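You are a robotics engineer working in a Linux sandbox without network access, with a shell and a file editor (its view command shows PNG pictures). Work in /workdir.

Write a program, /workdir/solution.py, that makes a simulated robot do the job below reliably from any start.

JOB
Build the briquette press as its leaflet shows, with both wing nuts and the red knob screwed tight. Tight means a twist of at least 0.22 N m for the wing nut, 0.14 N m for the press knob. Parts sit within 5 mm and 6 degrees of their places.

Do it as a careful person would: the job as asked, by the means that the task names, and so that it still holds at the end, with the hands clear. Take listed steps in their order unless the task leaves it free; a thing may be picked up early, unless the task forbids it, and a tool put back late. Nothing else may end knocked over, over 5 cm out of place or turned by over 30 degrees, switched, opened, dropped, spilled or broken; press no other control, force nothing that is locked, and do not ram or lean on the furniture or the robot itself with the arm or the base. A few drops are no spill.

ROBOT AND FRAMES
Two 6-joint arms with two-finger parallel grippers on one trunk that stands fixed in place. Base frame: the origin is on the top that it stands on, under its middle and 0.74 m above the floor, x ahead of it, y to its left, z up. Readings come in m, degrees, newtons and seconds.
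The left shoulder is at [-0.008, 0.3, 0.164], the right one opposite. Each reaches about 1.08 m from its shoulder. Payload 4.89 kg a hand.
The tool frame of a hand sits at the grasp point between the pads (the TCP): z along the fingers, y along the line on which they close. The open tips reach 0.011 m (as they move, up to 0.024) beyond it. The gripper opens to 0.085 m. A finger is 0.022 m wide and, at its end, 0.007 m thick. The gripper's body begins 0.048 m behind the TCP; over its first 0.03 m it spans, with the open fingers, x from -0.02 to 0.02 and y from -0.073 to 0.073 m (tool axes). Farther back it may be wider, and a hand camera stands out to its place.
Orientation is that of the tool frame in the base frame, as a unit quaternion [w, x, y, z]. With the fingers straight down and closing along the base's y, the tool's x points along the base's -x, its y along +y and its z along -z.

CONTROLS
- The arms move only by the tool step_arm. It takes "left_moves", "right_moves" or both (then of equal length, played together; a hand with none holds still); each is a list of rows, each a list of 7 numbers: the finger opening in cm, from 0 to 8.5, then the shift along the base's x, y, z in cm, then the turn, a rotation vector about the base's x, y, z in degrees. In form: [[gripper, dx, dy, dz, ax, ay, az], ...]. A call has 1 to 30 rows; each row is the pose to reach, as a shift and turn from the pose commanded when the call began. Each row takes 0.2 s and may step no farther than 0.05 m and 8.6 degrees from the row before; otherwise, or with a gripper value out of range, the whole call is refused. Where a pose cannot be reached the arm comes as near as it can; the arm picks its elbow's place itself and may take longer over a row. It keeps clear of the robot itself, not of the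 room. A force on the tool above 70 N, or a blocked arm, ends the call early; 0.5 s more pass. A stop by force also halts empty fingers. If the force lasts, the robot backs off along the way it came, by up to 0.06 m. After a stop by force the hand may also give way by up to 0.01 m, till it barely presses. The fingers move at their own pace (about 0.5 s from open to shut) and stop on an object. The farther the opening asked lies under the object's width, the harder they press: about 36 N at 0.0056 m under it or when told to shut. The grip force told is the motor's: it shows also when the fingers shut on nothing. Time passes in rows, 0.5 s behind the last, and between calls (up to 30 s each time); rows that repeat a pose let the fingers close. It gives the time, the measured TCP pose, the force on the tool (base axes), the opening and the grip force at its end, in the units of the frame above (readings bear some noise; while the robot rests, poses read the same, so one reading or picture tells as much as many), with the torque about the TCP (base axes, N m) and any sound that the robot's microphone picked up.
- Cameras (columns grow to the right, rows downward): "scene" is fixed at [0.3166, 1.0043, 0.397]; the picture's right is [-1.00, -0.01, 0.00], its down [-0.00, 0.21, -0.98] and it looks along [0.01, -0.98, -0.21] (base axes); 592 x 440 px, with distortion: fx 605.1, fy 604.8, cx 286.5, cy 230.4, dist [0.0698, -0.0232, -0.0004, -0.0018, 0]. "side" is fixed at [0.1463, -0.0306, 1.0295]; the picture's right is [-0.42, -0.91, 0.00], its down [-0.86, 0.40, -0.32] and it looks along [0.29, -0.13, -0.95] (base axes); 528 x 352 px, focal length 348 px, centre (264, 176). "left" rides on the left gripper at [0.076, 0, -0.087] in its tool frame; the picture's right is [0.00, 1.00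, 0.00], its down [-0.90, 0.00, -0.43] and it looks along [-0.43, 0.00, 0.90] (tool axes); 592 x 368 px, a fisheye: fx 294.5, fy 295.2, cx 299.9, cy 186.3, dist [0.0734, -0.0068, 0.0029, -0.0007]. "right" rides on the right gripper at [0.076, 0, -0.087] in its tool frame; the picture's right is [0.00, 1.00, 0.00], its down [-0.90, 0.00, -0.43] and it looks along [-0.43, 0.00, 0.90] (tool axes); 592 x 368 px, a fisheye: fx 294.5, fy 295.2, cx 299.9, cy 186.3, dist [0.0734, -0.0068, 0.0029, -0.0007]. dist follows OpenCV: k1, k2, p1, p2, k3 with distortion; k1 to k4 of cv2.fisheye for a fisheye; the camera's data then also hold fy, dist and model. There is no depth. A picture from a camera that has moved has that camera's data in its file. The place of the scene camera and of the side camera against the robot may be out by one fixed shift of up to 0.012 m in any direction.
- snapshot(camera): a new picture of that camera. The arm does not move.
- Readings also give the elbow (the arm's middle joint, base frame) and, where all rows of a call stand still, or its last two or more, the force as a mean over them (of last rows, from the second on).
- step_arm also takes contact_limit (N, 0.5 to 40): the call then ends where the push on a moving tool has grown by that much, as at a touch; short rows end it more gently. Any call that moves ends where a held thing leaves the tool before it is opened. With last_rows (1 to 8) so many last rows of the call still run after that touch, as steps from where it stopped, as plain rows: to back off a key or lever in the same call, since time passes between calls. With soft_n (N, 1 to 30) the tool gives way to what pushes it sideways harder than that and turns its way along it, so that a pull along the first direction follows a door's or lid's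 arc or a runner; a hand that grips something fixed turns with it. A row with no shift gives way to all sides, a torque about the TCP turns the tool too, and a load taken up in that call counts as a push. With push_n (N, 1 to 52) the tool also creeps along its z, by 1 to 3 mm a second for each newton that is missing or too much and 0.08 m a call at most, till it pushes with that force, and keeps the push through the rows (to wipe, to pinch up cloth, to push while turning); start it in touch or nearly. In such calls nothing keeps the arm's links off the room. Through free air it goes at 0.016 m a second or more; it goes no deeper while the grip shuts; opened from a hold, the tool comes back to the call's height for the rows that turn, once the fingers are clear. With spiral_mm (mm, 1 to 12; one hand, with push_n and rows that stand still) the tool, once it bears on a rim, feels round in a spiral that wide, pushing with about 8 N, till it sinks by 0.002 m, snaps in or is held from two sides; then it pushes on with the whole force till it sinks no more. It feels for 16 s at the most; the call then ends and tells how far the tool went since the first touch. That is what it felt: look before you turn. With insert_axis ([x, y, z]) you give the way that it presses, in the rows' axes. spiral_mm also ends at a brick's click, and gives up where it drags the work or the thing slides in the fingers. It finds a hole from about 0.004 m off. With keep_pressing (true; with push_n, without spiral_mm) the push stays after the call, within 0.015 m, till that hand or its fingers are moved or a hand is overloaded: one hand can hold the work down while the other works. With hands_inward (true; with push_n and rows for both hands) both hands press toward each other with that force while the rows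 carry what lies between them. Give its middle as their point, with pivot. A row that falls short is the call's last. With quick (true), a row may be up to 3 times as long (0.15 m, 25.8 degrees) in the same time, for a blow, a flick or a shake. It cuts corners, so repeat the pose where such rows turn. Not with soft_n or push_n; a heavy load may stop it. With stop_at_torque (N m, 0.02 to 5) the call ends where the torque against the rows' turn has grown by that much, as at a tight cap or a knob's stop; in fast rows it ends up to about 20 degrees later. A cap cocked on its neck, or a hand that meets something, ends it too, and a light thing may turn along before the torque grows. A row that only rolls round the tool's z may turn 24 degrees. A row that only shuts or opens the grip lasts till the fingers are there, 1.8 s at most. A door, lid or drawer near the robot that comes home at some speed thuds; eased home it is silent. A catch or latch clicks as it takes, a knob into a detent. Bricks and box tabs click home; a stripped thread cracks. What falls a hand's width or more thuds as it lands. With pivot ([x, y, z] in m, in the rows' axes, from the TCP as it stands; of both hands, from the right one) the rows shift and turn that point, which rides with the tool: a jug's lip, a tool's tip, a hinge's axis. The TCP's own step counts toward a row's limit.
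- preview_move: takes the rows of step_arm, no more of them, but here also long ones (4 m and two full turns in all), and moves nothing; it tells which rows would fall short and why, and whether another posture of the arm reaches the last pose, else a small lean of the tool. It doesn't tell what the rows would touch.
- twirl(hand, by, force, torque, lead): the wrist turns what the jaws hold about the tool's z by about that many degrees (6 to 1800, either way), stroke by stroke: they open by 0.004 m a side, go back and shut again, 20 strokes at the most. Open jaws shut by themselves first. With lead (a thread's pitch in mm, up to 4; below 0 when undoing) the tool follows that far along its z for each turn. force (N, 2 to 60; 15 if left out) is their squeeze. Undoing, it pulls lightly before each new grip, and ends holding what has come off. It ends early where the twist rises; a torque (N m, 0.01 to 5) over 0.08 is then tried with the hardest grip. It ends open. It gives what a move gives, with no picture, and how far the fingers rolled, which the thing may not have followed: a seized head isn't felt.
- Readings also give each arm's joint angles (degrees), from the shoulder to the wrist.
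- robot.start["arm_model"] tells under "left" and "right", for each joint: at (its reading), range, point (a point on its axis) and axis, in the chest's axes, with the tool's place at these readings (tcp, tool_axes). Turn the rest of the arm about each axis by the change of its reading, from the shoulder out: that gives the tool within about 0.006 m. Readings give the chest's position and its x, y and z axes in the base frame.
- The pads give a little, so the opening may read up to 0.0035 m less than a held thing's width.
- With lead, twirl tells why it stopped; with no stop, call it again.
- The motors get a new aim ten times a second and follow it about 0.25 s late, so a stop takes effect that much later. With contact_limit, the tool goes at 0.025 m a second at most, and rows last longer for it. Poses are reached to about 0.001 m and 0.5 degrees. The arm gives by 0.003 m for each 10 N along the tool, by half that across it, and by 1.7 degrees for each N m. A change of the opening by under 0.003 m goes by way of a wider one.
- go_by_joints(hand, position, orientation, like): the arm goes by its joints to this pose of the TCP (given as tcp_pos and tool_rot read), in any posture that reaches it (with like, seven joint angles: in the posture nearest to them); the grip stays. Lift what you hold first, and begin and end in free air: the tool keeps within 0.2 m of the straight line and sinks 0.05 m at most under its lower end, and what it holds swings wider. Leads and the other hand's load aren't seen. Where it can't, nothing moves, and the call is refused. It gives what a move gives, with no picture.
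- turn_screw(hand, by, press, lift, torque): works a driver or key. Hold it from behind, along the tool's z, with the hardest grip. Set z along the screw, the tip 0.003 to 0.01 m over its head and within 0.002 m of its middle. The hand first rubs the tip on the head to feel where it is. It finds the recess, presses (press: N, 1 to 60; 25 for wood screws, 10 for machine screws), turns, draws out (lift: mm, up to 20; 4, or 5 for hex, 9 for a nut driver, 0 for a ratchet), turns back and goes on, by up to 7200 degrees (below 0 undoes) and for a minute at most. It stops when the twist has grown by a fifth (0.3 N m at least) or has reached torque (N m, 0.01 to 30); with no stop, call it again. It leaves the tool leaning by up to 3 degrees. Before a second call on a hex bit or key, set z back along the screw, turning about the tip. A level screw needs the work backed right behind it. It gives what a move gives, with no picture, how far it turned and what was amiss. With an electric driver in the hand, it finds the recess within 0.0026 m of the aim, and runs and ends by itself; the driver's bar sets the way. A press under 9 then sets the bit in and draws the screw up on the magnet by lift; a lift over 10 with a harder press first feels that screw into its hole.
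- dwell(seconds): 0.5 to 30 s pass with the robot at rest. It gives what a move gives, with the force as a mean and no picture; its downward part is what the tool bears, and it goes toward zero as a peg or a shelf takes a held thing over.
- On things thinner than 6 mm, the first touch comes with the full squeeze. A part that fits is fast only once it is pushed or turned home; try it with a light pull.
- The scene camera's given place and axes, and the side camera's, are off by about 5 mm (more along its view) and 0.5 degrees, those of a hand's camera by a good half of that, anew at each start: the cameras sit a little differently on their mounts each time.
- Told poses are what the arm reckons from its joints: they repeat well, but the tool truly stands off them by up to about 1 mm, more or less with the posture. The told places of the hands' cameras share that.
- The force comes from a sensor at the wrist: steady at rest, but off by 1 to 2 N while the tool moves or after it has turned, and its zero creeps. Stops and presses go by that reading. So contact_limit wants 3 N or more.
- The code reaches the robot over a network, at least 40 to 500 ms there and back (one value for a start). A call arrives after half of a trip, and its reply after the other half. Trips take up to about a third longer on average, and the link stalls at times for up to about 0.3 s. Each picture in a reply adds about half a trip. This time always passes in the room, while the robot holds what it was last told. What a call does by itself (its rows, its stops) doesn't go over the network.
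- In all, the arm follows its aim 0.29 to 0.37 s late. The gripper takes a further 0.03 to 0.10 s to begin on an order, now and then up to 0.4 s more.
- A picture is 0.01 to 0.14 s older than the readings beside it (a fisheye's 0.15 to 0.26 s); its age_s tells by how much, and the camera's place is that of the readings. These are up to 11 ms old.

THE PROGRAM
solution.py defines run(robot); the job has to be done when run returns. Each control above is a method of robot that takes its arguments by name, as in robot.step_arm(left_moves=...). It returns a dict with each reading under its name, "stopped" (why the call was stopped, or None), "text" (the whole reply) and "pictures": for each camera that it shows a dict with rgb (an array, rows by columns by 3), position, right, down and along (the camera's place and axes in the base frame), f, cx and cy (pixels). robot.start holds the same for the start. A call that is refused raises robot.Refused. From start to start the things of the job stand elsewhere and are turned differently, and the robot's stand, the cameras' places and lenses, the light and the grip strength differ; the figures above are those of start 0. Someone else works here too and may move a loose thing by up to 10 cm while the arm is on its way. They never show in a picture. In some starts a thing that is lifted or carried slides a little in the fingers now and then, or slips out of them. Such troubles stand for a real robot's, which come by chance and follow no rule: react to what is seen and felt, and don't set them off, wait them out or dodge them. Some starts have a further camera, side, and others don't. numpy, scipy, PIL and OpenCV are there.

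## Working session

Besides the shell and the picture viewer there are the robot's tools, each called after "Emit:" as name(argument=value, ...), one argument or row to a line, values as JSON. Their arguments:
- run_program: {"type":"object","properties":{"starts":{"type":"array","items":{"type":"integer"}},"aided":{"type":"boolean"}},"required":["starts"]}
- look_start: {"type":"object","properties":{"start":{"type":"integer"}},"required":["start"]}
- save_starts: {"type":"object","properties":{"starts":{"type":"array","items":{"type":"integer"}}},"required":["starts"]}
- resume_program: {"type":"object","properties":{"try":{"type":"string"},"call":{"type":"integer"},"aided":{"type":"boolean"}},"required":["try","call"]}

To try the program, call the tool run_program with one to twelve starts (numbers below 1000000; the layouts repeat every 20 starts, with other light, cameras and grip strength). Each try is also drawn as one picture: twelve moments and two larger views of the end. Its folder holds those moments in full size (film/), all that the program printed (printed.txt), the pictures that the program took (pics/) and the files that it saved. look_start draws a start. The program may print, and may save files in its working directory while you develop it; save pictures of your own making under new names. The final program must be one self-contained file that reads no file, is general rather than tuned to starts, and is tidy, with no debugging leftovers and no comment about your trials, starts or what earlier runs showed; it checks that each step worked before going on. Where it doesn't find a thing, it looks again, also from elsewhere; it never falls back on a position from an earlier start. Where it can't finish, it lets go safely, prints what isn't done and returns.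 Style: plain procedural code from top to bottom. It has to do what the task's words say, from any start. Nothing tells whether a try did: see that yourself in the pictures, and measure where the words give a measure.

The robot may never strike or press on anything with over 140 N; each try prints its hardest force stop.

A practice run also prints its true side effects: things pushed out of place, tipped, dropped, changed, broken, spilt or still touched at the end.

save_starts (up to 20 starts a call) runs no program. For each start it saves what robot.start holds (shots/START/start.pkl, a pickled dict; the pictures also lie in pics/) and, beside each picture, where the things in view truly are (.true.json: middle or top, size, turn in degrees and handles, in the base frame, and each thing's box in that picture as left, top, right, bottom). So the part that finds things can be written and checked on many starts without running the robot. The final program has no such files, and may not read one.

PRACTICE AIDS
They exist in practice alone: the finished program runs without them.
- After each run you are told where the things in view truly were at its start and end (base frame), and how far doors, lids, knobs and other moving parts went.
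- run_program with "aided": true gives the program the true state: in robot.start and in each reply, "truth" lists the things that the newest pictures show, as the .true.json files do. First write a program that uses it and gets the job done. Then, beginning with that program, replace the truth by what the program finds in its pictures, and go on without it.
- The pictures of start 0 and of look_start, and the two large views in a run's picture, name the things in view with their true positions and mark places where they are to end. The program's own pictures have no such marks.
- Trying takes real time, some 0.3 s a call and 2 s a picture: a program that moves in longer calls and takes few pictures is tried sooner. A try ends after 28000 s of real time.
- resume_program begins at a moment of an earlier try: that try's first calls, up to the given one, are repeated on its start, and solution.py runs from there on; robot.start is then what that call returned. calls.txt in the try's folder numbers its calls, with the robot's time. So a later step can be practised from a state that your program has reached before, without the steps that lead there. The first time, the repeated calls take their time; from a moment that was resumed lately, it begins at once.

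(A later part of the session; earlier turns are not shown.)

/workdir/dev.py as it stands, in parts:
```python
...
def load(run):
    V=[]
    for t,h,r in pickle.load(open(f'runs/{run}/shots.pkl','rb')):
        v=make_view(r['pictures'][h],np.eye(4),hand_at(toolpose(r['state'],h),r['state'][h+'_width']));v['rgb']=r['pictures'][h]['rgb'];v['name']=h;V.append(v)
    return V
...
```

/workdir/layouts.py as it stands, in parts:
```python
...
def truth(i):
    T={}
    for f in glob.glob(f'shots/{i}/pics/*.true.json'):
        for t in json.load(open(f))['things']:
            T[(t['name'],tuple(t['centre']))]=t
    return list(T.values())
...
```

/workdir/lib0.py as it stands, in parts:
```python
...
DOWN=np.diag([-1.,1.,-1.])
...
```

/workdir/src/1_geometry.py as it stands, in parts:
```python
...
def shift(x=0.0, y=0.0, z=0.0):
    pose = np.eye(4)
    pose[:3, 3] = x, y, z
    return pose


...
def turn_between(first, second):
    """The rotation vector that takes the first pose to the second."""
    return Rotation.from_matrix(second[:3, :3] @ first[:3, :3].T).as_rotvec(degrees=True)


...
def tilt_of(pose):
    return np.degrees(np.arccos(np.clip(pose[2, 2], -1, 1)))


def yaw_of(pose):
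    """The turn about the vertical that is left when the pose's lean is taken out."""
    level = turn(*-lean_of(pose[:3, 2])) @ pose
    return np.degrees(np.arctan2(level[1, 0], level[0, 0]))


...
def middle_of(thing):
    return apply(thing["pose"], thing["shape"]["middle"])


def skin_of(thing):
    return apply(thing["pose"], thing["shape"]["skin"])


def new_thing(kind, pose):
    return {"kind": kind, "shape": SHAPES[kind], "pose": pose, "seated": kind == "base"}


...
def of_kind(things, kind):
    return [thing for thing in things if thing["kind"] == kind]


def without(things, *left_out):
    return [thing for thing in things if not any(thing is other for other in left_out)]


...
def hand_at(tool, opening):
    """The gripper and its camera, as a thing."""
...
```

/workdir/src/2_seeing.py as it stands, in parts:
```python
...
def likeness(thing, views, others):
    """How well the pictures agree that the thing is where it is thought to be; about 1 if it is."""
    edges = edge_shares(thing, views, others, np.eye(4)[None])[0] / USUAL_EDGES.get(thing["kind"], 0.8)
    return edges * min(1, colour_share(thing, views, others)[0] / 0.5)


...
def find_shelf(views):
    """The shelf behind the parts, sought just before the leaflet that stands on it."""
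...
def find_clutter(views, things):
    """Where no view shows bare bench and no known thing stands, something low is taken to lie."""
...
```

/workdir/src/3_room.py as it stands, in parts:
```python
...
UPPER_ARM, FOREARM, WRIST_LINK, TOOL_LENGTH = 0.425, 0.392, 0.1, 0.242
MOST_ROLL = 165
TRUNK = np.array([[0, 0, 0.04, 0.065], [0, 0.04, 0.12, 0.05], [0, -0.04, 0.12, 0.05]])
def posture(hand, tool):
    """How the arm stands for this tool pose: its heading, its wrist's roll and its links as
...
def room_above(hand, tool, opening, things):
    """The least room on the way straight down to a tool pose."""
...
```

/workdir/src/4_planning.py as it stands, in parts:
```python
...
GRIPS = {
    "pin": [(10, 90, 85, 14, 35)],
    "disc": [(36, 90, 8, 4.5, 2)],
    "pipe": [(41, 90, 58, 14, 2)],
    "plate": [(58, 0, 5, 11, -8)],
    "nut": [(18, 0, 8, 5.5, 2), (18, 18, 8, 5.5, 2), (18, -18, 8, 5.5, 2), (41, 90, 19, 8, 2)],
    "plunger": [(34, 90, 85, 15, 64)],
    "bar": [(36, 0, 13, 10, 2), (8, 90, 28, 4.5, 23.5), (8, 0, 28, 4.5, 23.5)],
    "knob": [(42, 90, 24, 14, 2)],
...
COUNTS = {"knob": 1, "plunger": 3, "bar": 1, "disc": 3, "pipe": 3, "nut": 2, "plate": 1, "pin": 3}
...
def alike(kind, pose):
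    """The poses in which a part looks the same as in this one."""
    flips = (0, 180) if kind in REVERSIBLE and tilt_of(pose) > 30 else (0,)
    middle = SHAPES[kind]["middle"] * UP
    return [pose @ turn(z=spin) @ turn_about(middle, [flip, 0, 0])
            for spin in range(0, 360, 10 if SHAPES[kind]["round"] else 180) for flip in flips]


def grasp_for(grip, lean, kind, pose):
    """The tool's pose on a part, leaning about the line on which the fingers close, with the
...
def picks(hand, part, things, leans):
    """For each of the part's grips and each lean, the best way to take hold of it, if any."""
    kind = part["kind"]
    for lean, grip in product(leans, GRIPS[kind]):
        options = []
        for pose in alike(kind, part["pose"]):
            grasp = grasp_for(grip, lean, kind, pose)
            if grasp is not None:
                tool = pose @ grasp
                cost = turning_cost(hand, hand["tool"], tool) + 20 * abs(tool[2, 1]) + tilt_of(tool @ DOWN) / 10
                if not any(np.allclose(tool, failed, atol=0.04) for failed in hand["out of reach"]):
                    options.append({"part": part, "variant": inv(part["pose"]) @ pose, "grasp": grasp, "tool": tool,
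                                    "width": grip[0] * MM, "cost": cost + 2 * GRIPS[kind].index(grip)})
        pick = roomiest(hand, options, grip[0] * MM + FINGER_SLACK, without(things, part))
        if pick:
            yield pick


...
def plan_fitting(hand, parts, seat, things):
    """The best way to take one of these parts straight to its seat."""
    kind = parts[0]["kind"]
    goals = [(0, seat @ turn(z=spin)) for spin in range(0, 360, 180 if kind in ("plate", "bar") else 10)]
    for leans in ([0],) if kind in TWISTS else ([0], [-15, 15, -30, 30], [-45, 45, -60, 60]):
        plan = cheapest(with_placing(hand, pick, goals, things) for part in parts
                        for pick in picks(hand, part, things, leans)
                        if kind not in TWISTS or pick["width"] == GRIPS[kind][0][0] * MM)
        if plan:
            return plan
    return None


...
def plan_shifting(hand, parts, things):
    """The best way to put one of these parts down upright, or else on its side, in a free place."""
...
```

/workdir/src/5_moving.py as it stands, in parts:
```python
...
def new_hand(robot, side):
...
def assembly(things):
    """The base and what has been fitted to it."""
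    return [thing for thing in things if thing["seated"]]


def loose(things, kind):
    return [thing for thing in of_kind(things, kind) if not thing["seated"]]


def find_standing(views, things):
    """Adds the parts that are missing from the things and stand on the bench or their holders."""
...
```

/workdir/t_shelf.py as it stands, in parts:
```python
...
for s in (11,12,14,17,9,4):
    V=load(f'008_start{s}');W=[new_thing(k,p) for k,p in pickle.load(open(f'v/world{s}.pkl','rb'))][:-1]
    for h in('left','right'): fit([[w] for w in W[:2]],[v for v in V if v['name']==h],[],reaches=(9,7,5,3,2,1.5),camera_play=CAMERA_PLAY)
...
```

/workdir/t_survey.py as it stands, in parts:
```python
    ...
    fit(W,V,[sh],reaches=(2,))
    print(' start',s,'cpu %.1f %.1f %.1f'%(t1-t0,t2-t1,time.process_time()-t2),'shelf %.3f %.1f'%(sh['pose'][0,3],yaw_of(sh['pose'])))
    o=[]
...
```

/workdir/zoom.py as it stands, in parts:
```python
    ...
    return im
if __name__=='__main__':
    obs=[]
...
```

```bash
cd /workdir && cat > t_plan.py <<'E'
from dev import *
import dev
class R: start=pickle.load(open('shots/0/start.pkl','rb'))
def world(s):
    import os
    if os.path.exists(f'v/full{s}.pkl'): W=pickle.load(open(f'v/full{s}.pkl','rb'));return [dict(t,shape=SHAPES.get(t['kind'],t['shape'])) for t in W]
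    V=load(f'008_start{s}');W=[new_thing(k,p) for k,p in pickle.load(open(f'v/world{s}.pkl','rb'))][:2]
    for h in('left','right'): fit([[w] for w in W],[v for v in V if v['name']==h],[],reaches=(9,7,5,3,2,1.5),camera_play=CAMERA_PLAY)
    W+=find_shelf(V)+[new_thing('rest',shift(z=-.012)@W[1]['pose'])];find_standing(V,W);W.append(find_clutter(V,W))
    pickle.dump(W,open(f'v/full{s}.pkl','wb'));return W
def desc(p): return '%.0f/%.0f'%(tilt_of(p['tool']@DOWN),tilt_of(p['goal']@p['grasp']@DOWN))+' c%.1f'%p['cost']
if __name__=='__main__':
  for s in map(int,sys.argv[1:]):
    W=world(s);hand=new_hand(R,'right');o=[];t0=time.process_time()
    for kind,places,z,entry in STEPS:
        for x in places:
            seat=W[0]['pose']@shift(x*MM,0,z*MM);stop=shift(z=STOP_SHORT.get(kind,0))@seat
            for k in range(3):
                p=plan_fitting(hand,loose(W,kind),stop,W)
                if p:break
                p=plan_shifting(hand,loose(W,kind),W)
                if not p:break
                o.append(f'[shift {kind} {desc(p)} w{p["width"]*1000:.0f} {(p["part"]["pose"][:2,3]*1000).round()}->{(p["goal"][:2,3]*1000).round()}]');p['part']['pose']=p['goal'];hand['tool']=shift(z=.1)@p['goal']@p['grasp'];p=None
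            if not p: o.append(kind+' FAIL');part=loose(W,kind)[0];part['pose']=seat;part['seated']=True;continue
            o.append(f'{kind[:3]} {desc(p).replace("0/0 ","")}'+(' stud' if p['width']<.009 else ''));p['part']['pose']=p['goal']@shift(z=-STOP_SHORT.get(kind,0));p['part']['seated']=True;hand['tool']=shift(z=.05)@p['goal']@p['grasp']
    print(s,len(W),'shelf %.3f'%W[2]['pose'][0,3],'cpu %.0f'%(time.process_time()-t0),'|'.join(o),flush=True)
E
export OMP_NUM_THREADS=1 OPENBLAS_NUM_THREADS=1; (timeout 550 python t_plan.py 1 2 3 4 6 9 > v/o1.txt 2>&1 &  timeout 550 python t_plan.py 11 12 14 16 17 19 > v/o2.txt 2>&1; wait); cat v/o1.txt v/o2.txt
```

```text
1 22 shelf 0.547 cpu 9 pin c0.2|pin c0.5|pin c2.8|dis c5.5|dis c5.4|dis c5.6|pip c0.5|pip c0.6|pip c0.6|pla c1.0|nut c10.2|[shift nut 50/50 c11.7 w18 [ 156. -315.]->[ 192. -154.]]|nut c3.3|plu c2.5|plu c2.3|plu c2.2|bar c7.4 stud|kno c0.3
2 22 shelf 0.545 cpu 11 pin c0.2|pin c0.2|pin c0.2|dis c5.2|dis c5.2|dis c5.4|pip c0.4|pip c0.4|pip c0.2|pla c0.7|[shift nut 10/10 c14.1 w41 [ 258. -335.]->[ 456. -346.]]|nut c3.8|[shift nut 20/20 c11.5 w41 [ 203. -314.]->[ 144. -130.]]|nut c3.2|plu c2.7|plu c2.4|plu c2.6|bar c2.5 stud|kno c0.2
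3 22 shelf 0.547 cpu 11 pin c0.2|pin c0.2|pin c0.2|dis c5.2|dis c5.2|dis c5.7|pip c0.4|pip c0.4|pip c0.4|pla c0.6|[shift nut 40/40 c9.6 w18 [ 221. -340.]->[ 144. -130.]]|nut c2.7|[shift nut 20/20 c6.3 w18 [ 270. -429.]->[ 120. -130.]]|nut c2.4|plu c2.5|plu c2.3|plu c2.2|bar c6.6 stud|kno c0.9
4 22 shelf 0.546 cpu 10 pin c1.8|pin c2.1|pin c3.1|dis c5.5|dis c5.4|dis c5.5|pip c0.3|pip c0.2|pip c0.2|pla c0.7|nut c4.3|[shift nut 20/20 c9.5 w18 [ 194. -367.]->[ 144. -130.]]|nut c3.6|plu c2.5|plu c1.8|plu c2.6|bar 15/15 c7.4 stud|kno c0.3
6 22 shelf 0.547 cpu 14 pin c0.3|pin c0.4|pin c1.6|dis c5.4|dis c5.2|dis c5.3|pip c0.3|pip c0.2|pip c0.2|pla c0.7|[shift nut 20/20 c7.8 w18 [ 265. -406.]->[ 168. -154.]]|nut c2.5|[shift nut 20/20 c5.1 w18 [ 180. -281.]->[ 168. -154.]]|nut c3.1|plu c2.4|plu c2.3|plu c2.3|bar FAIL|kno c0.4
9 22 shelf 0.547 cpu 11 pin c0.2|pin c0.2|pin c0.1|dis c5.1|dis c5.1|dis c7.5|pip c0.5|pip c0.7|pip c0.6|pla c1.0|nut c3.2|[shift nut 10/10 c11.1 w41 [ 205. -323.]->[ 120. -130.]]|nut c5.1|plu c2.5|plu c2.3|plu c2.3|bar c7.1 stud|kno c0.4
11 22 shelf 0.546 cpu 11 pin c0.2|pin c0.2|pin c1.7|dis c5.4|dis c5.2|dis c5.7|pip c0.4|pip c0.4|pip c0.3|pla c0.6|[shift nut 20/20 c12.6 w41 [ 170. -309.]->[ 168. -154.]]|nut c3.3|[shift nut 20/20 c6.0 w18 [ 258. -336.]->[ 336. -346.]]|nut c4.8|plu c2.6|plu c2.4|plu c2.3|bar c2.6 stud|kno c0.2
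12 22 shelf 0.547 cpu 11 pin c0.2|pin c0.5|pin c0.3|dis c5.5|dis c5.4|dis c5.6|pip c0.3|pip c0.2|pip c0.2|pla c0.7|[shift nut 10/10 c5.0 w18 [ 285. -403.]->[ 336. -370.]]|nut c6.6|[shift nut 30/30 c8.4 w18 [ 144. -307.]->[ 168. -154.]]|nut c2.8|plu c2.7|plu c2.6|plu c2.5|bar c4.0 stud|kno c0.3
14 22 shelf 0.546 cpu 13 pin c0.2|pin c0.2|pin c0.2|dis c5.2|dis c5.2|dis c5.1|pip c0.3|pip c0.2|pip c0.2|pla c0.7|[shift nut 20/20 c14.9 w41 [ 186. -354.]->[ 144. -130.]]|nut c3.3|[shift nut 10/10 c4.3 w18 [ 275. -355.]->[ 336. -370.]]|nut c2.4|plu c2.5|plu c2.3|plu c2.5|[shift bar 10/10 c10.3 w8 [ 514. -130.]->[ 384. -370.]]|bar c2.4 stud|kno c0.3
16 22 shelf 0.546 cpu 14 pin c1.5|pin c1.6|pin c1.6|dis c5.4|dis c5.2|dis c5.1|pip c0.3|pip c0.3|pip c0.4|pla c0.8|[shift nut 20/20 c5.0 w18 [ 214. -322.]->[ 168. -154.]]|nut c3.1|[shift nut 30/30 c10.0 w18 [ 120. -297.]->[ 168. -154.]]|nut c3.4|plu c2.7|plu c2.5|plu c2.6|bar FAIL|kno c0.4
17 22 shelf 0.547 cpu 12 pin c0.2|pin c1.4|pin c5.7|dis c5.4|dis c5.5|dis c5.4|pip c0.4|pip c0.3|pip c0.2|pla c0.7|[shift nut 40/40 c12.4 w18 [ 180. -315.]->[ 288. -250.]]|nut c3.6|[shift nut 20/20 c9.4 w18 [ 205. -437.]->[ 288. -250.]]|nut c3.3|plu c2.7|plu c2.5|plu c2.6|bar 15/15 c7.0 stud|kno c0.2
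19 22 shelf 0.545 cpu 10 pin c0.3|pin c1.5|pin c2.9|dis c5.4|dis c5.4|dis c5.8|pip c0.6|pip c0.5|pip c0.6|pla c1.0|nut c10.8|[shift nut 40/40 c9.2 w18 [ 224. -367.]->[ 192. -154.]]|nut c2.4|plu c2.4|plu c1.8|plu c2.6|bar c7.9 stud|kno c0.4
```

```bash
cd /workdir && cat > t_bar.py <<'E'
from t_plan import *
for s in (6,16,14,19):
    W=world(s);hand=new_hand(R,'right')
    for kind,places,z,entry in STEPS[:6]:
        for x in places:
            p=loose(W,kind)[0];p['pose']=W[0]['pose']@shift(x*MM,0,z*MM);p['seated']=True
    bar=loose(W,'bar')[0];print(s,bar['pose'][:2,3]*1000,yaw_of(bar['pose']),W[0]['pose'][:2,3]*1000,yaw_of(W[0]['pose']),'max x',skin_of(bar)[:,0].max(),'gap',gap(bar,without(W,bar,W[2]),.2))
    for lean in (0,10,20,30,40):
        for pose in alike('bar',bar['pose']):
            g=grasp_for(GRIPS['bar'][1],lean,'bar',pose)
            for g in (g,grasp_for(GRIPS['bar'][1],-lean,'bar',pose)):
              if g is None: continue
              t=pose@g
              if t[0,2]<-.01:continue
              H=hand_at(t,.019)
              print('  ',lean,'cam x %.1f'%t[0,0],'room %.1f'%(room_above(hand,t,.019,without(W,bar))*1000),[(w['kind'],round(gap(H,[w])*1000,1)) for w in without(W,bar) if gap(H,[w])<.012],posture(hand,t)['roll'].round())
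E
python t_bar.py | sed 's/np.float64//g'; python - <<'E'
from layouts import truth
for s in range(20):
    T=truth(s);print(s,[(t['centre'][:2],t['yaw']) for t in T if t['name'] in('press bar','press base')])
E
```

```text
6 [ 523.12 -159.07] 92.66248765213595 [ 403.7  -128.62] 87.95744608580159 max x 0.5451864487385175 gap 0.053282806199602996
   0 cam x 1.0 room -1000.0 [('shelf', (-41.8))] 168.0
   0 cam x 1.0 room -1000.0 [('shelf', (-41.8))] 168.0
   0 cam x -1.0 room 3.0 [('shelf', (3.3)), ('plunger', (3.0)), ('plunger', (3.6))] -12.0
   0 cam x -1.0 room 3.0 [('shelf', (3.3)), ('plunger', (3.0)), ('plunger', (3.6))] -12.0
   10 cam x 1.0 room -1000.0 [('shelf', (-22.8))] 167.0
   10 cam x -1.0 room -5.7 [('plate', (9.5)), ('shelf', (2.7)), ('plunger', (-5.7)), ('plunger', (-3.0)), ('pipe', (9.5)), ('pipe', (9.5)), ('pin', (8.7)), ('pin', (8.5))] -13.0
   20 cam x 0.9 room -1000.0 [('shelf', (3.3))] 166.0
   20 cam x -0.9 room -13.9 [('plate', (-8.4)), ('shelf', (9.9)), ('plunger', (-13.9)), ('plunger', (-5.8)), ('pipe', (-7.2)), ('pipe', (-8.3)), ('pin', (-2.2)), ('pin', (6.0))] -14.0
   30 cam x 0.9 room -1000.0 [('plate', (7.9)), ('shelf', (11.3)), ('plunger', (5.8)), ('plunger', (5.8))] 166.0
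   30 cam x -0.9 room -22.6 [('plate', (-22.6)), ('shelf', (11.3)), ('plunger', (-14.1)), ('plunger', (-5.8)), ('pipe', (-17.6)), ('pipe', (-9.5)), ('pin', (-2.2)), ('pin', (6.0))] -14.0
   40 cam x 0.8 room -1000.0 [('plate', (-11.3)), ('shelf', (11.4)), ('plunger', (-15.9)), ('plunger', (-15.0)), ('pipe', (3.0)), ('pipe', (2.9))] 166.0
   40 cam x -0.8 room -21.3 [('plate', (-21.3)), ('shelf', (11.4)), ('plunger', (-15.9)), ('plunger', (-15.0)), ('disc', (4.5)), ('disc', (6.3)), ('pipe', (-17.6)), ('pipe', (-9.5)), ('pin', (-2.2)), ('pin', (6.0))] -14.0
16 [ 529.82 -173.19] 91.61230072137079 [ 392.55 -112.51] 95.37768115187158 max x 0.55028600308443 gap 0.06672898645950888
   0 cam x 1.0 room -1000.0 [('shelf', (-48.3))] 169.0
   0 cam x 1.0 room -1000.0 [('shelf', (-48.3))] 169.0
   0 cam x -1.0 room -3.9 [('shelf', (-3.9)), ('plunger', (10.6))] -11.0
   0 cam x -1.0 room -3.9 [('shelf', (-3.9)), ('plunger', (10.6))] -11.0
   10 cam x 1.0 room -1000.0 [('shelf', (-29.3))] 168.0
   10 cam x -1.0 room -3.6 [('plate', (9.5)), ('shelf', (-1.6)), ('plunger', (-3.6)), ('pipe', (9.5))] -12.0
   20 cam x 0.9 room -1000.0 [('shelf', (-3.1))] 167.0
   20 cam x -0.9 room -19.7 [('plate', (-7.7)), ('shelf', (2.6)), ('plunger', (-19.7)), ('pipe', (-7.6)), ('nut', (3.6)), ('pin', (-2.9))] -13.0
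   30 cam x 0.9 room -1000.0 [('shelf', (7.1)), ('plunger', (7.4))] 167.0
   30 cam x -0.9 room -22.4 [('plate', (-22.4)), ('shelf', (7.1)), ('plunger', (-21.2)), ('pipe', (-18.2)), ('nut', (3.6)), ('pin', (-20.7))] -13.0
   40 cam x 0.8 room -1000.0 [('plate', (-3.4)), ('shelf', (7.2)), ('plunger', (-15.0)), ('pipe', (3.3)), ('nut', (9.1))] 167.0
   40 cam x -0.8 room -23.3 [('plate', (-20.1)), ('shelf', (7.2)), ('plunger', (-18.7)), ('disc', (4.0)), ('pipe', (-15.5)), ('nut', (3.6)), ('pin', (-23.3))] -13.0
14 [ 513.87 -130.39] 96.95541281414832 [ 398.61 -112.25] 89.28088752536775 max x 0.5423934775002499 gap 0.02764041979959206
   0 cam x 1.0 room -1000.0 [('shelf', (-35.5))] 169.0
   0 cam x 1.0 room -1000.0 [('shelf', (-35.5))] 169.0
   0 cam x -1.0 room -1.3 [('shelf', (9.6)), ('plunger', (1.6)), ('plunger', (-1.3))] -11.0
   0 cam x -1.0 room -1.3 [('shelf', (9.6)), ('plunger', (1.6)), ('plunger', (-1.3))] -11.0
   10 cam x 1.0 room -1000.0 [('shelf', (-16.6))] 168.0
   10 cam x -1.0 room -7.7 [('plate', (9.5)), ('shelf', (9.4)), ('plunger', (-7.2)), ('plunger', (-7.7)), ('pipe', (9.7)), ('pipe', (9.7)), ('pin', (8.0)), ('pin', (4.5))] -12.0
   20 cam x 0.9 room -1000.0 [('shelf', (9.4))] 167.0
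   20 cam x -0.9 room -10.4 [('plate', (-8.0)), ('plunger', (-10.4)), ('plunger', (-9.9)), ('pipe', (-7.7)), ('pipe', (-6.7)), ('pin', (1.5)), ('pin', (2.0))] -13.0
   30 cam x 0.9 room -1000.0 [('plate', (3.8)), ('plunger', (5.5)), ('plunger', (-0.6))] 167.0
   30 cam x -0.9 room -22.7 [('plate', (-22.7)), ('plunger', (-10.4)), ('plunger', (-9.9)), ('pipe', (-13.9)), ('pipe', (-13.3)), ('pin', (1.5)), ('pin', (2.0))] -13.0
   40 cam x 0.8 room -1000.0 [('plate', (-13.5)), ('plunger', (-14.8)), ('plunger', (-19.5)), ('pipe', (2.5)), ('pipe', (-3.1)), ('pin', (8.7))] 168.0
   40 cam x -0.8 room -19.9 [('plate', (-19.9)), ('plunger', (-14.8)), ('plunger', (-19.5)), ('disc', (4.4)), ('disc', (8.0)), ('pipe', (-13.9)), ('pipe', (-13.3)), ('pin', (1.5)), ('pin', (2.0))] -12.0
19 [ 496.9  -106.35] 98.61642136036092 [ 379.54 -132.23] 87.70754518292915 max x 0.5278791927164335 gap 0.03990987780722991
   0 cam x 1.0 room -1000.0 [('shelf', (-21.6))] 167.0
   0 cam x 1.0 room -1000.0 [('shelf', (-21.6))] 167.0
   0 cam x -1.0 room -1.0 [('plunger', (-1.0))] -13.0
   0 cam x -1.0 room -1.0 [('plunger', (-1.0))] -13.0
   10 cam x 1.0 room -1000.0 [('shelf', (-2.8))] 167.0
   10 cam x -1.0 room -15.1 [('plate', (9.5)), ('plunger', (-15.1)), ('pipe', (10.0)), ('pipe', (9.7)), ('pin', (6.2))] -13.0
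   20 cam x 0.9 room -1000.0 [] 166.0
   20 cam x -0.9 room -19.9 [('plate', (-8.4)), ('plunger', (-19.9)), ('pipe', (-7.0)), ('pipe', (9.7)), ('pin', (-12.3))] -14.0
   30 cam x 0.9 room -1000.0 [('plate', (4.8)), ('plunger', (-1.8)), ('plunger', (11.2))] 166.0
   30 cam x -0.9 room -21.9 [('plate', (-21.9)), ('plunger', (-19.7)), ('plunger', (11.2)), ('pipe', (-16.0)), ('pipe', (9.7)), ('pin', (-21.9))] -14.0
   40 cam x 0.8 room -1000.0 [('plate', (-13.6)), ('plunger', (-23.1)), ('plunger', (-2.1)), ('pipe', (-5.0)), ('pipe', (8.3)), ('pin', (5.3))] 166.0
   40 cam x -0.8 room -23.1 [('plate', (-19.6)), ('plunger', (-23.1)), ('plunger', (-2.1)), ('disc', (4.4)), ('pipe', (-21.1)), ('pipe', (8.3)), ('pin', (-21.7))] -14.0
0 [([0.405, -0.131], -90.0), ([0.524, -0.069], -100.0)]
1 [([0.386, -0.132], -97.0), ([0.52, -0.131], -95.0)]
2 [([0.373, -0.11], -88.0), ([0.513, -0.177], -79.0)]
3 [([0.379, -0.154], -96.0), ([0.515, -0.17], -109.0)]
4 [([0.385, -0.164], -101.0), ([0.505, -0.067], -92.0)]
5 [([0.38, -0.155], -84.0), ([0.501, -0.229], -75.0)]
6 [([0.403, -0.129], -92.0), ([0.523, -0.159], -87.0)]
7 [([0.372, -0.109], -90.0), ([0.515, -0.089], -80.0)]
8 [([0.396, -0.152], -88.0), ([0.517, -0.199], -94.0)]
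9 [([0.376, -0.12], -97.0), ([0.497, -0.146], -98.0)]
10 [([0.386, -0.161], -97.0), ([0.503, -0.229], -92.0)]
11 [([0.358, -0.143], -89.0), ([0.495, -0.14], -73.0)]
12 [([0.395, -0.11], -89.0), ([0.513, -0.224], -76.0)]
13 [([0.393, -0.137], -87.0), ([0.506, -0.125], -79.0)]
14 [([0.399, -0.112], -91.0), ([0.514, -0.13], -83.0)]
15 [([0.364, -0.17], -92.0), ([0.511, -0.2], -99.0)]
16 [([0.393, -0.112], -85.0), ([0.53, -0.173], -88.0)]
17 [([0.398, -0.129], -84.0), ([0.505, -0.138], -91.0)]
18 [([0.377, -0.155], -95.0), ([0.5, -0.155], -104.0)]
19 [([0.381, -0.132], -92.0), ([0.497, -0.106], -81.0)]
```

```bash
cd /workdir && python - <<'E'
p='/workdir/src/4_planning.py';s=open(p).read()
s=s.replace('''    "bar": [(36, 0, 13, 10, 2), (8, 90, 28, 4.5, 23.5), (8, 0, 28, 4.5, 23.5)],''','''    "bar": [(36, 0, 13, 10, 2)] + [(8, spin, 28, 4.5, 23.5) for spin in (90, 75, 105, 0)],''')
s=s.replace("([0], [-15, 15, -30, 30], [-45, 45, -60, 60])","([0], [-10, 10, -20, 20, -30, 30], [-40, 40, -50, 50, -60, 60])")
s=s.replace("cost + 2 * GRIPS[kind].index(grip)","cost + 6 * (grip[0] != GRIPS[kind][0][0]) + (grip[1] % 90 > 0)")
open(p,'w').write(s)
p='/workdir/src/3_room.py';s=open(p).read()
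s=s.replace("MOST_ROLL = 165","MOST_ROLL = 170")
open(p,'w').write(s)
E
cat > tail.py <<'E'


import pickle as _pk, time as _tm, traceback as _tb
np.set_printoptions(suppress=True, precision=1, linewidth=200)
_D = {"things": [], "pending": [], "n": 0, "log": [], "t": 0, "truth": [], "hand": None, "calls": []}
_NAME={'base':'press base','pin':'core pin','disc':'ejector disc','pipe':'press pipe','plate':'guide plate','nut':'wing nut','plunger':'hollow plunger','bar':'press bar'}
def _p(*a): _D.setdefault("f", open("log.txt", "w") if "f" not in _D else None); print("[%d %.0f]" % (_D["n"], _D["t"]), *a, file=_D["f"], flush=True)
def _flush():
    h = _D["hand"]
    for n, v, rgb, meta in _D["pending"]:
        T = list(_D["things"]) + ([h["load"]["part"]] if h["load"] else [])
        _D["log"].append(dict(meta, n=n, things=[(t["kind"], t["pose"], t["seated"]) for t in T if t["kind"] != "clutter"], load=bool(h["load"])))
    _D["pending"] = []
class _Robot:
    def __init__(s, r): s.r = r; s.start = r.start; s.Refused = r.Refused
    def __getattr__(s, k):
        def f(**kw):
            _flush()
            try: r = getattr(s.r, k)(**kw)
            except s.Refused as e: _D["n"] += 1; _p("REFUSED", k, e); raise
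            _D["n"] += 1; _D["t"] = r.get("clock", _D["t"]); _D["truth"] = r.get("truth", _D["truth"]); _D["last"] = r
            _D["calls"].append((_D["n"], k, kw, {a: b for a, b in r.items() if a not in ("pictures", "text")}))
            odd = {a: b for a, b in r.items() if ("reach" in a and "every" not in a) or "short" in a or a == "heard"}
            if odd or (r["stopped"] and "as much as was asked" not in r["stopped"]): _p("   !", k, (r["stopped"] or "")[:90], odd)
            return r
        return f
def _wrap(name, after=None, before=None):
    g = globals()[name]
    def f(*a, **k):
        b = before(*a, **k) if before else None
        r = g(*a, **k)
        if after: after(r, b, *a, **k)
        return r
    globals()[name] = f
def _d(A): return np.r_[A[:3, 3] * 1000, turn_between(np.eye(4), A)]
def _tr(t):
    c = [x for x in _D["truth"] if x["name"] == _NAME.get(t["kind"])]
    if not c: return ""
    x = min(c, key=lambda x: norm(np.array(x["centre"]) - middle_of(t)))
    return "truth-est %s tilt %s" % ((np.array(x["centre"]) - middle_of(t)) * 1000, x.get("tilt"))
def _look(v, b, hand):
    pic = _D["last"]["pictures"][hand["side"]]
    _D["hand"] = hand; _D["pending"].append((_D["n"], v, None, dict(pic={k: x for k, x in pic.items() if k != "rgb"}, tool=hand["tool"], width=hand["width"], mount=hand["mount"], truth=_D["truth"], grasp=hand["load"] and hand["load"]["grasp"])))
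_wrap("look", _look)
def _sv(T, b, hand): _D["things"] = T; _p("survey", len(T), _d(hand["mount"]), [t["kind"] for t in T] if len(T) != 22 else "")
_wrap("survey", _sv)
_wrap("pick_up", lambda r, b, hand, plan, T: _p("picked", r, "w %.1f" % (hand["width"] * 1000)), lambda hand, plan, T: _p("PICK", plan["part"]["kind"], plan["part"]["pose"][:3, 3] * 1000, "tilt %.0f lean %.0f cost %.1f w %.0f" % (tilt_of(plan["part"]["pose"]), tilt_of(plan["tool"] @ DOWN), plan["cost"], plan["width"] * 1000)))
_wrap("pin_down", lambda r, b, t, V, T: len(V) == 1 and _p("  seen %.2f" % likeness(t, V, T), _d(inv(b) @ t["pose"]), _tr(t)), lambda t, V, T: t["pose"])
_wrap("check_load", lambda r, b, hand, v, T: _p("  in hand %.2f" % likeness(hand["load"]["part"], [v], T), _d(shift(*-inv(b)[:3, 3]) @ inv(hand["load"]["grasp"]) @ b @ shift(*inv(b)[:3, 3])), _tr(hand["load"]["part"])), lambda hand, v, T: hand["load"]["grasp"])
_wrap("follow_base", lambda r, b, V, T: _p("  base", r, "%.2f" % likeness(assembly(T)[0], V, T), _d(inv(b) @ assembly(T)[0]["pose"])[[0, 1, 5]]), lambda V, T: assembly(T)[0]["pose"])
_wrap("feel_down", lambda r, b, hand, *a, **k: _p("  down %.1f" % (r * 1000), "stop" if _D["last"]["stopped"] else "", _D["last"]["right_force"]))
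_wrap("seen_at", lambda r, b, hand, part, seat, T: _p("  seated", r, "%.2f" % _D["lk"], _d(inv(assembly(T)[0]["pose"] @ seat) @ part["pose"])[[0, 1, 5]], _tr(part)))
_wrap("likeness", lambda r, *a: _D.__setitem__("lk", r))
_wrap("tighten", lambda r, b, hand, *a: _p("  tighten", r, [c[3]["right_wrist_torque"][2] for c in _D["calls"][b:]], "z %.1f" % (hand["tool"][2, 3] * 1000)), lambda *a: len(_D["calls"]))
_wrap("take_stock", lambda r, b, V, T: _p("  stock", len(V), "cpu %.0f" % (_tm.process_time() - b), {k: len(of_kind(T, k)) for k, c in COUNTS.items() if len(of_kind(T, k)) != c}, [(t["kind"], middle_of(t) * 1000, round(tilt_of(t["pose"]))) for t in T if tilt_of(t["pose"]) > 5]), lambda *a: _tm.process_time())
_run = run
def run(robot):
    try: _run(_Robot(robot))
    except Exception: print(_tb.format_exc()[-900:])
    finally:
        _flush(); _pk.dump((_D["log"], _D["calls"]), open("log.pkl", "wb")); print("t", _D["t"], "calls", _D["n"], "cpu %.0f" % _tm.process_time())
E
cat > build.sh <<'E'
#!/bin/sh
cd /workdir; cat src/[1-8]_*.py > solution.py; [ "$1" = final ] || cat ${1:-tail.py} >> solution.py; python -c "import ast;ast.parse(open('solution.py').read())"
E
chmod +x build.sh; ./build.sh
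```

```text
(no output)
```

Emit:
run_program(
  starts=[0,6,14,16],
  aided=true,
)

```text
start 0: the program ran to its end; ended at 485 s after 254 calls; force stops 0; side effects: none; picture: runs/012_start0/film.png
truly, at the start (base frame, m): press base middle [0.405, -0.131, 0.054], turned -90.0 degrees; core pin middle [0.507, 0.168, 0.055], turned -93.0 degrees; ejector disc middle [0.251, 0.037, 0.008], turned -78.0 degrees; press pipe middle [0.328, 0.132, 0.038], turned -63.0 degrees; hollow plunger middle [0.493, -0.259, 0.056], turned -88.0 degrees; core pin middle [0.505, 0.124, 0.055], turned -93.0 degrees; ejector disc middle [0.144, 0.063, 0.008], turned -102.0 degrees; press pipe middle [0.4, 0.058, 0.038], turned -68.0 degrees; hollow plunger middle [0.42, -0.437, 0.056], turned -113.0 degrees; core pin middle [0.502, 0.08, 0.055], turned -93.0 degrees; ejector disc middle [0.329, 0.065, 0.008], turned -103.0 degrees; press pipe middle [0.432, 0.147, 0.038], turned -81.0 degrees; hollow plunger middle [0.493, -0.389, 0.056], turned -72.0 degrees; guide plate middle [0.231, -0.164, 0.017], turned -111.0 degrees; press bar middle [0.524, -0.069, 0.016], turned -100.0 degrees; wing nut middle [0.372, -0.325, 0.013], turned -32.0 degrees
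truly, at the end (base frame, m): press base middle [0.405, -0.131, 0.054], turned -90.0 degrees; core pin middle [0.405, -0.195, 0.054], turned -122.0 degrees; ejector disc middle [0.405, -0.131, 0.032], turned -95.0 degrees; press pipe middle [0.405, -0.13, 0.062], turned -94.0 degrees; hollow plunger middle [0.493, -0.259, 0.056], turned -88.0 degrees; core pin middle [0.405, -0.131, 0.054], turned -110.0 degrees; ejector disc middle [0.405, -0.195, 0.032], turned -129.0 degrees; press pipe middle [0.405, -0.066, 0.062], turned -78.0 degrees; hollow plunger middle [0.42, -0.437, 0.056], turned -113.0 degrees; core pin middle [0.405, -0.066, 0.054], turned -101.0 degrees; ejector disc middle [0.405, -0.066, 0.032], turned -111.0 degrees; press pipe middle [0.405, -0.195, 0.062], turned -111.0 degrees; hollow plunger middle [0.493, -0.389, 0.056], turned -72.0 degrees; guide plate middle [0.323, -0.172, 0.011], turned -94.0 degrees; press bar middle [0.524, -0.069, 0.016], turned -100.0 degrees; wing nut middle [0.372, -0.325, 0.013], turned -32.0 degrees
Trouble with a plate: the base is not where it was seen before.
Trouble with a plate: the base is not where it was seen before.
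Trouble with a plate: it left the fingers.
Trouble with a plate: the fingers did not close on it.
Trouble with a plate: the fingers did not close on it.
Trouble with a plate: there is no room to grip it.
Trouble with a plate: there is no room to grip it.
Trouble with a plate: there is no room to grip it.
Trouble with a plate: there is no room to grip it.
Trouble with a plate: there is no room to grip it.
Not done: plate, nut, nut, plunger, plunger, plunger, bar, knob
t 485.1 calls 254 cpu 50

start 6: the program ran to its end; ended at 192 s after 110 calls; force stops 0; side effects: none; picture: runs/012_start6/film.png
truly, at the start (base frame, m): press base middle [0.403, -0.129, 0.054], turned -92.0 degrees; core pin middle [0.527, 0.143, 0.055], turned -96.0 degrees; ejector disc middle [0.262, 0.054, 0.008], turned -79.0 degrees; press pipe middle [0.348, 0.166, 0.038], turned -74.0 degrees; hollow plunger middle [0.315, -0.318, 0.056], turned -101.0 degrees; core pin middle [0.522, 0.099, 0.055], turned -96.0 degrees; ejector disc middle [0.187, 0.143, 0.008], turned -72.0 degrees; press pipe middle [0.391, 0.083, 0.038], turned -71.0 degrees; hollow plunger middle [0.429, -0.418, 0.056], turned -73.0 degrees; core pin middle [0.517, 0.055, 0.055], turned -96.0 degrees; ejector disc middle [0.329, 0.071, 0.008], turned -93.0 degrees; press pipe middle [0.446, 0.153, 0.038], turned -84.0 degrees; hollow plunger middle [0.414, -0.324, 0.056], turned -75.0 degrees; guide plate middle [0.246, -0.12, 0.017], turned -87.0 degrees; press bar middle [0.523, -0.159, 0.016], turned -87.0 degrees; wing nut middle [0.18, -0.282, 0.013], turned -71.0 degrees
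truly, at the end (base frame, m): press base middle [0.403, -0.129, 0.054], turned -92.0 degrees; core pin middle [0.406, -0.065, 0.054], turned -102.0 degrees; ejector disc middle [0.401, -0.193, 0.032], turned -81.0 degrees; press pipe middle [0.348, 0.166, 0.038], turned -74.0 degrees; hollow plunger middle [0.315, -0.318, 0.056], turned -101.0 degrees; core pin middle [0.403, -0.129, 0.054], turned -112.0 degrees; ejector disc middle [0.187, 0.143, 0.008], turned -72.0 degrees; press pipe middle [0.391, 0.083, 0.038], turned -71.0 degrees; hollow plunger middle [0.429, -0.418, 0.056], turned -73.0 degrees; core pin middle [0.401, -0.193, 0.054], turned -112.0 degrees; ejector disc middle [0.403, -0.129, 0.032], turned -107.0 degrees; press pipe middle [0.446, 0.153, 0.038], turned -84.0 degrees; hollow plunger middle [0.414, -0.324, 0.056], turned -75.0 degrees; guide plate middle [0.246, -0.12, 0.017], turned -87.0 degrees; press bar middle [0.523, -0.159, 0.016], turned -87.0 degrees; wing nut middle [0.18, -0.282, 0.013], turned -71.0 degrees
Not done: disc, pipe, pipe, pipe, plate, nut, nut, plunger, plunger, plunger, bar, knob
t 192.2 calls 110 cpu 27

start 14: the program ran to its end; ended at 758 s after 336 calls; force stops 0; side effects: none; picture: runs/012_start14/film.png
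truly, at the start (base frame, m): press base middle [0.399, -0.112, 0.054], turned -91.0 degrees; core pin middle [0.513, 0.095, 0.055], turned -108.0 degrees; ejector disc middle [0.185, 0.062, 0.008], turned -97.0 degrees; press pipe middle [0.337, 0.162, 0.038], turned -80.0 degrees; hollow plunger middle [0.32, -0.228, 0.056], turned -86.0 degrees; core pin middle [0.5, 0.053, 0.055], turned -108.0 degrees; ejector disc middle [0.241, 0.148, 0.008], turned -87.0 degrees; press pipe middle [0.412, 0.085, 0.038], turned -99.0 degrees; hollow plunger middle [0.487, -0.307, 0.056], turned -64.0 degrees; core pin middle [0.487, 0.012, 0.055], turned -108.0 degrees; ejector disc middle [0.3, 0.097, 0.008], turned -84.0 degrees; press pipe middle [0.459, 0.17, 0.038], turned -83.0 degrees; hollow plunger middle [0.407, -0.401, 0.056], turned -53.0 degrees; guide plate middle [0.222, -0.143, 0.017], turned -93.0 degrees; press bar middle [0.514, -0.13, 0.016], turned -83.0 degrees; wing nut middle [0.275, -0.355, 0.013], turned -88.0 degrees
truly, at the end (base frame, m): press base middle [0.399, -0.112, 0.054], turned -91.0 degrees; core pin middle [0.398, -0.113, 0.054], turned -120.0 degrees; ejector disc middle [0.4, -0.049, 0.032], turned -126.0 degrees; press pipe middle [0.399, -0.113, 0.062], turned -110.0 degrees; hollow plunger middle [0.32, -0.228, 0.056], turned -86.0 degrees; core pin middle [0.4, -0.048, 0.054], turned -110.0 degrees; ejector disc middle [0.398, -0.176, 0.032], turned -96.0 degrees; press pipe middle [0.398, -0.177, 0.062], turned -99.0 degrees; hollow plunger middle [0.487, -0.307, 0.056], turned -64.0 degrees; core pin middle [0.398, -0.176, 0.054], turned -120.0 degrees; ejector disc middle [0.399, -0.113, 0.032], turned -117.0 degrees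; press pipe middle [0.4, -0.048, 0.062], turned -94.0 degrees; hollow plunger middle [0.407, -0.401, 0.056], turned -53.0 degrees; guide plate middle [0.235, -0.144, 0.017], turned -95.0 degrees; press bar middle [0.514, -0.13, 0.016], turned -83.0 degrees; wing nut middle [0.275, -0.355, 0.013], turned -88.0 degrees
Trouble with a plate: the base is not where it was seen before.
Trouble with a plate: the base is not where it was seen before.
Trouble with a plate: the base is not where it was seen before.
Trouble with a plate: the base is not where it was seen before.
Trouble with a plate: the base is not where it was seen before.
Trouble with a plate: the base is not where it was seen before.
Trouble with a plate: the base is not where it was seen before.
Trouble with a plate: the base is not where it was seen before.
Trouble with a plate: the base is not where it was seen before.
Trouble with a plate: the base is not where it was seen before.
Not done: plate, nut, nut, plunger, plunger, plunger, bar, knob
t 757.4 calls 336 cpu 52

start 16: the program ran to its end; ended at 968 s after 409 calls; force stops 0; side effects: none; picture: runs/012_start16/film.png
truly, at the start (base frame, m): press base middle [0.393, -0.112, 0.054], turned -85.0 degrees; core pin middle [0.529, 0.161, 0.055], turned -93.0 degrees; ejector disc middle [0.197, 0.047, 0.008], turned -111.0 degrees; press pipe middle [0.349, 0.121, 0.038], turned -86.0 degrees; hollow plunger middle [0.477, -0.313, 0.056], turned -59.0 degrees; core pin middle [0.527, 0.117, 0.055], turned -93.0 degrees; ejector disc middle [0.135, 0.068, 0.008], turned -71.0 degrees; press pipe middle [0.499, -0.001, 0.038], turned -75.0 degrees; hollow plunger middle [0.374, -0.449, 0.056], turned -75.0 degrees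; core pin middle [0.525, 0.073, 0.055], turned -93.0 degrees; ejector disc middle [0.283, 0.078, 0.008], turned -85.0 degrees; press pipe middle [0.415, 0.175, 0.038], turned -86.0 degrees; hollow plunger middle [0.382, -0.319, 0.056], turned -54.0 degrees; guide plate middle [0.25, -0.146, 0.017], turned -79.0 degrees; press bar middle [0.53, -0.173, 0.016], turned -88.0 degrees; wing nut middle [0.215, -0.321, 0.013], turned -88.0 degrees
truly, at the end (base frame, m): press base middle [0.393, -0.112, 0.054], turned -85.0 degrees; core pin middle [0.389, -0.046, 0.054], turned -96.0 degrees; ejector disc middle [0.393, -0.112, 0.032], turned -149.0 degrees; press pipe middle [0.393, -0.112, 0.062], turned -112.0 degrees; hollow plunger middle [0.477, -0.313, 0.056], turned -59.0 degrees; core pin middle [0.393, -0.111, 0.054], turned -103.0 degrees; ejector disc middle [0.387, -0.047, 0.032], turned -89.0 degrees; press pipe middle [0.388, -0.048, 0.062], turned -59.0 degrees; hollow plunger middle [0.374, -0.449, 0.056], turned -75.0 degrees; core pin middle [0.399, -0.176, 0.054], turned -104.0 degrees; ejector disc middle [0.399, -0.176, 0.032], turned -143.0 degrees; press pipe middle [0.4, -0.175, 0.062], turned -101.0 degrees; hollow plunger middle [0.382, -0.319, 0.056], turned -54.0 degrees; guide plate middle [0.242, -0.145, 0.017], turned -79.0 degrees; press bar middle [0.53, -0.173, 0.016], turned -88.0 degrees; wing nut middle [0.215, -0.321, 0.013], turned -88.0 degrees
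Trouble with a disc: it left the fingers.
Trouble with a disc: it left the fingers.
Trouble with a pipe: it left the fingers.
Trouble with a plate: the base is not where it was seen before.
Trouble with a plate: the base is not where it was seen before.
Trouble with a plate: the base is not where it was seen before.
Trouble with a plate: the base is not where it was seen before.
Trouble with a plate: the base is not where it was seen before.
Trouble with a plate: the base is not where it was seen before.
Trouble with a plate: the base is not where it was seen before.
Trouble with a plate: the base is not where it was seen before.
Trouble with a plate: the base is not where it was seen before.
Trouble with a plate: the base is not where it was seen before.
Not done: plate, nut, nut, plunger, plunger, plunger, bar, knob
t 968.3 calls 409 cpu 80
```

```bash
cd /workdir; sed -n '1,12p;26,36p;52,62p' runs/012_start0/log.txt | cut -c1-170; echo ...; grep -n "PICK plate" runs/012_start0/log.txt | head -1; tail -48 runs/012_start0/log.txt | head -30| cut -c1-170; echo; tail -12 runs/012_start6/log.txt | cut -c1-330
```

```text
[21 37] survey 22 [ 3.  -0.8  1.7  0.3  0.1  0.1] 
[21 37] PICK pin [506.2 166.5   5. ] tilt 0 lean 0 cost 0.1 w 10
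[24 50]   seen 1.18 [ 0.2 -0.3  0.   0.   0.   0. ] truth-est [0.4 1.3 0. ] tilt 0
[26 53]   down -0.7  [-0.5, -0.1, -0.1]
[28 56] picked True w 10.0
[30 62]   in hand 0.97 [-0.1 -0.5  0.3 -0.   0.  -0. ] truth-est [ 1.1  0.5 -0.4] tilt 0
[30 62]   base True 1.12 [ 0.2 -0.5 -0. ]
[32 65]   down 4.6 stop [-0.7, 0.6, 0.7]
[35 68]   base True 1.13 [-0.2  0.2 -0. ]
[35 68]   seated True 0.98 [ 0.1  0.5 -0. ] truth-est [0.1 0.7 0. ] tilt 0
[35 68] PICK pin [503.8 122.5   5. ] tilt 0 lean 0 cost 0.1 w 10
[38 71]   seen 1.19 [ 0.3 -0.3  0.   0.   0.   0. ] truth-est [0.9 1.2 0. ] tilt 0
[60 105]   down 3.9 stop [0.2, 0.3, 0.5]
[63 108]   base True 1.06 [ 0.  -0.6  0.5]
[63 108]   seated True 1.01 [-0.1  0.1  0. ] truth-est [ 0.4  1.1 -0. ] tilt 0
[63 108] PICK disc [142.5  62.2   0. ] tilt 0 lean 0 cost 5.4 w 36
[66 112]   seen 1.22 [0.3 0.4 0.  0.  0.  0. ] truth-est [1.1 0.5 0.8] tilt 0
[68 118]   down 0.3  [0.2, -0.6, 0.0]
[69 119] picked True w 35.6
[71 124]   in hand 0.42 [-1.3  0.1  0.5  0.  -0.9 -0. ] truth-est [-0.1  0.5  1.2] tilt 0
[71 124]   base True 1.11 [-0.2 -0.5 -0.1]
[73 130]   down -0.2  [0.3, -0.1, -0.3]
[76 132]   base True 1.14 [0.4 0.7 0. ]
[97 172]   base True 1.10 [-0.2 -0.3 -0. ]
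[99 177]   down 0.2  [-0.1, 0.2, 0.5]
[102 179]   base True 1.14 [-0.2 -0.1 -0. ]
[102 179]   seated True 1.15 [ 0.4 -0.1  0. ] truth-est [0.6 1.7 0.8] tilt 0
[102 179] PICK pipe [431.4 145.8   0. ] tilt 0 lean 0 cost 0.6 w 41
[105 183]   seen 1.08 [ 0.5 -0.3  0.   0.   0.   0. ] truth-est [0.1 1.5 0.5] tilt 0
[107 187]   down 0.2  [-0.1, 0.7, 0.4]
[108 188] picked True w 40.8
[110 194]   in hand 1.09 [-0.3 -0.4 -0.6  0.  -0.3  0. ] truth-est [-0.   0.5 -0.8] tilt 0
[110 194]   base True 1.20 [ 0.2  0.1 -0.1]
[112 200]   down 4.6 stop [0.0, 0.0, 0.4]
...
83:[141 245] PICK plate [ 230.3 -164.9   12. ] tilt 0 lean 0 cost 1.5 w 58
[136 236]   in hand 1.09 [-0.1 -0.4 -0.5  0.   0.   0. ] truth-est [-0.   0.4 -0.4] tilt 0
[136 236]   base True 1.16 [0.2 0.3 0.1]
[138 243]   down 4.4 stop [-0.1, -0.3, 0.7]
[141 245]   base True 1.15 [-0.3 -0.1 -0. ]
[141 245]   seated True 1.17 [ 0.3 -0.2  0. ] truth-est [0.8 1.6 0.5] tilt 0
[141 245] PICK plate [ 230.3 -164.9   12. ] tilt 0 lean 0 cost 1.5 w 58
[144 249]   seen 1.24 [ 0.8 -0.3  0.   0.   0.  -0.1] truth-est [0.1 0.2 0. ] tilt 0
[146 254]   down 0.5  [-0.1, -0.1, 0.0]
[147 256] picked True w 58.1
[149 259]   in hand 1.21 [ 0.2 -0.2  0.4 -0.   0.5  0. ] truth-est [0.8 0.3 0.6] tilt 0
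[149 259]   base False 0.00 [0. 0. 0.]
[152 270]   down 0.2  [0.0, 0.0, -3.1]
[161 285]   base True 0.99 [0.2 0.  0. ]
[161 285]   stock 3 cpu 1 {} []
[161 285] PICK plate [ 230.  -164.5   11.8] tilt 0 lean 0 cost 0.6 w 58
[164 289]   seen 1.24 [ 1.8 -0.2  0.  -0.   0.   0.2] truth-est [1.8 2.1 0.2] tilt 0
[166 294]   down 0.2  [-0.2, -0.2, 0.7]
[167 296] picked True w 58.1
[169 299]   in hand 1.18 [-0.1  0.8 -0.1  0.   0.3 -0. ] truth-est [ 1.1  2.7 -0.3] tilt 0
[169 299]   base False 0.00 [0. 0. 0.]
[172 310]   down 3.1 stop [-0.5, 0.3, -1.5]
[181 328]   base True 1.00 [-0.2  0.   0. ]
[181 328]   stock 3 cpu 1 {} []
[181 328] PICK plate [ 230.9 -164.2   15.1] tilt 0 lean 0 cost 0.6 w 58
[184 331]   seen 1.21 [-2.2  1.4  0.   0.  -0.   0.2] truth-est [ 2.2  2.7 -3.1] tilt 0
[186 336]   down 0.1  [0.0, -0.3, -0.4]
[187 338] picked True w 58.1
[188 340]    ! step_arm stopped in row 9 (right hand): the held thing left the tool; the commanded pose is now the {'heard': 'thud'}
[196 356]   base True 1.07 [0.1 0.4 0. ]
[196 356]   stock 3 cpu 1 {} []

[104 179] PICK disc [186.8 143.8   0. ] tilt 0 lean 0 cost 5.7 w 36
[105 179]    ! preview_move  {'right hand would fall short': 'row 5, 6 (row 5: the arm would meet the other arm; short by 0.035 m and 10.0 degrees; another posture of the arm reaches the last pose)'}
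[105 179] picked False w 46.1
[105 179] PICK disc [186.8 143.8   0. ] tilt 0 lean 0 cost 5.9 w 36
[106 179]    ! preview_move  {'right hand would fall short': 'row 3, 4 (row 3: the arm would meet the other arm; short by 0.033 m and 2.0 degrees; another posture of the arm reaches the last pose)'}
[106 179] picked False w 46.1
[106 179] PICK disc [186.8 143.8   0. ] tilt 0 lean 0 cost 5.9 w 36
[107 179]    ! preview_move  {'right hand would fall short': 'row 5, 6 (row 5: the arm would meet the other arm; short by 0.035 m and 11.0 degrees; another posture of the arm reaches the last pose)'}
[107 179] picked False w 46.1
[107 179] PICK disc [186.8 143.8   0. ] tilt 0 lean 0 cost 6.0 w 36
[108 179]    ! preview_move  {'right hand would fall short': 'row 3, 4 (row 3: the arm would meet the other arm; short by 0.033 m and 3.0 degrees; another posture of the arm reaches the last pose)'}
[108 179] picked False w 46.1
```

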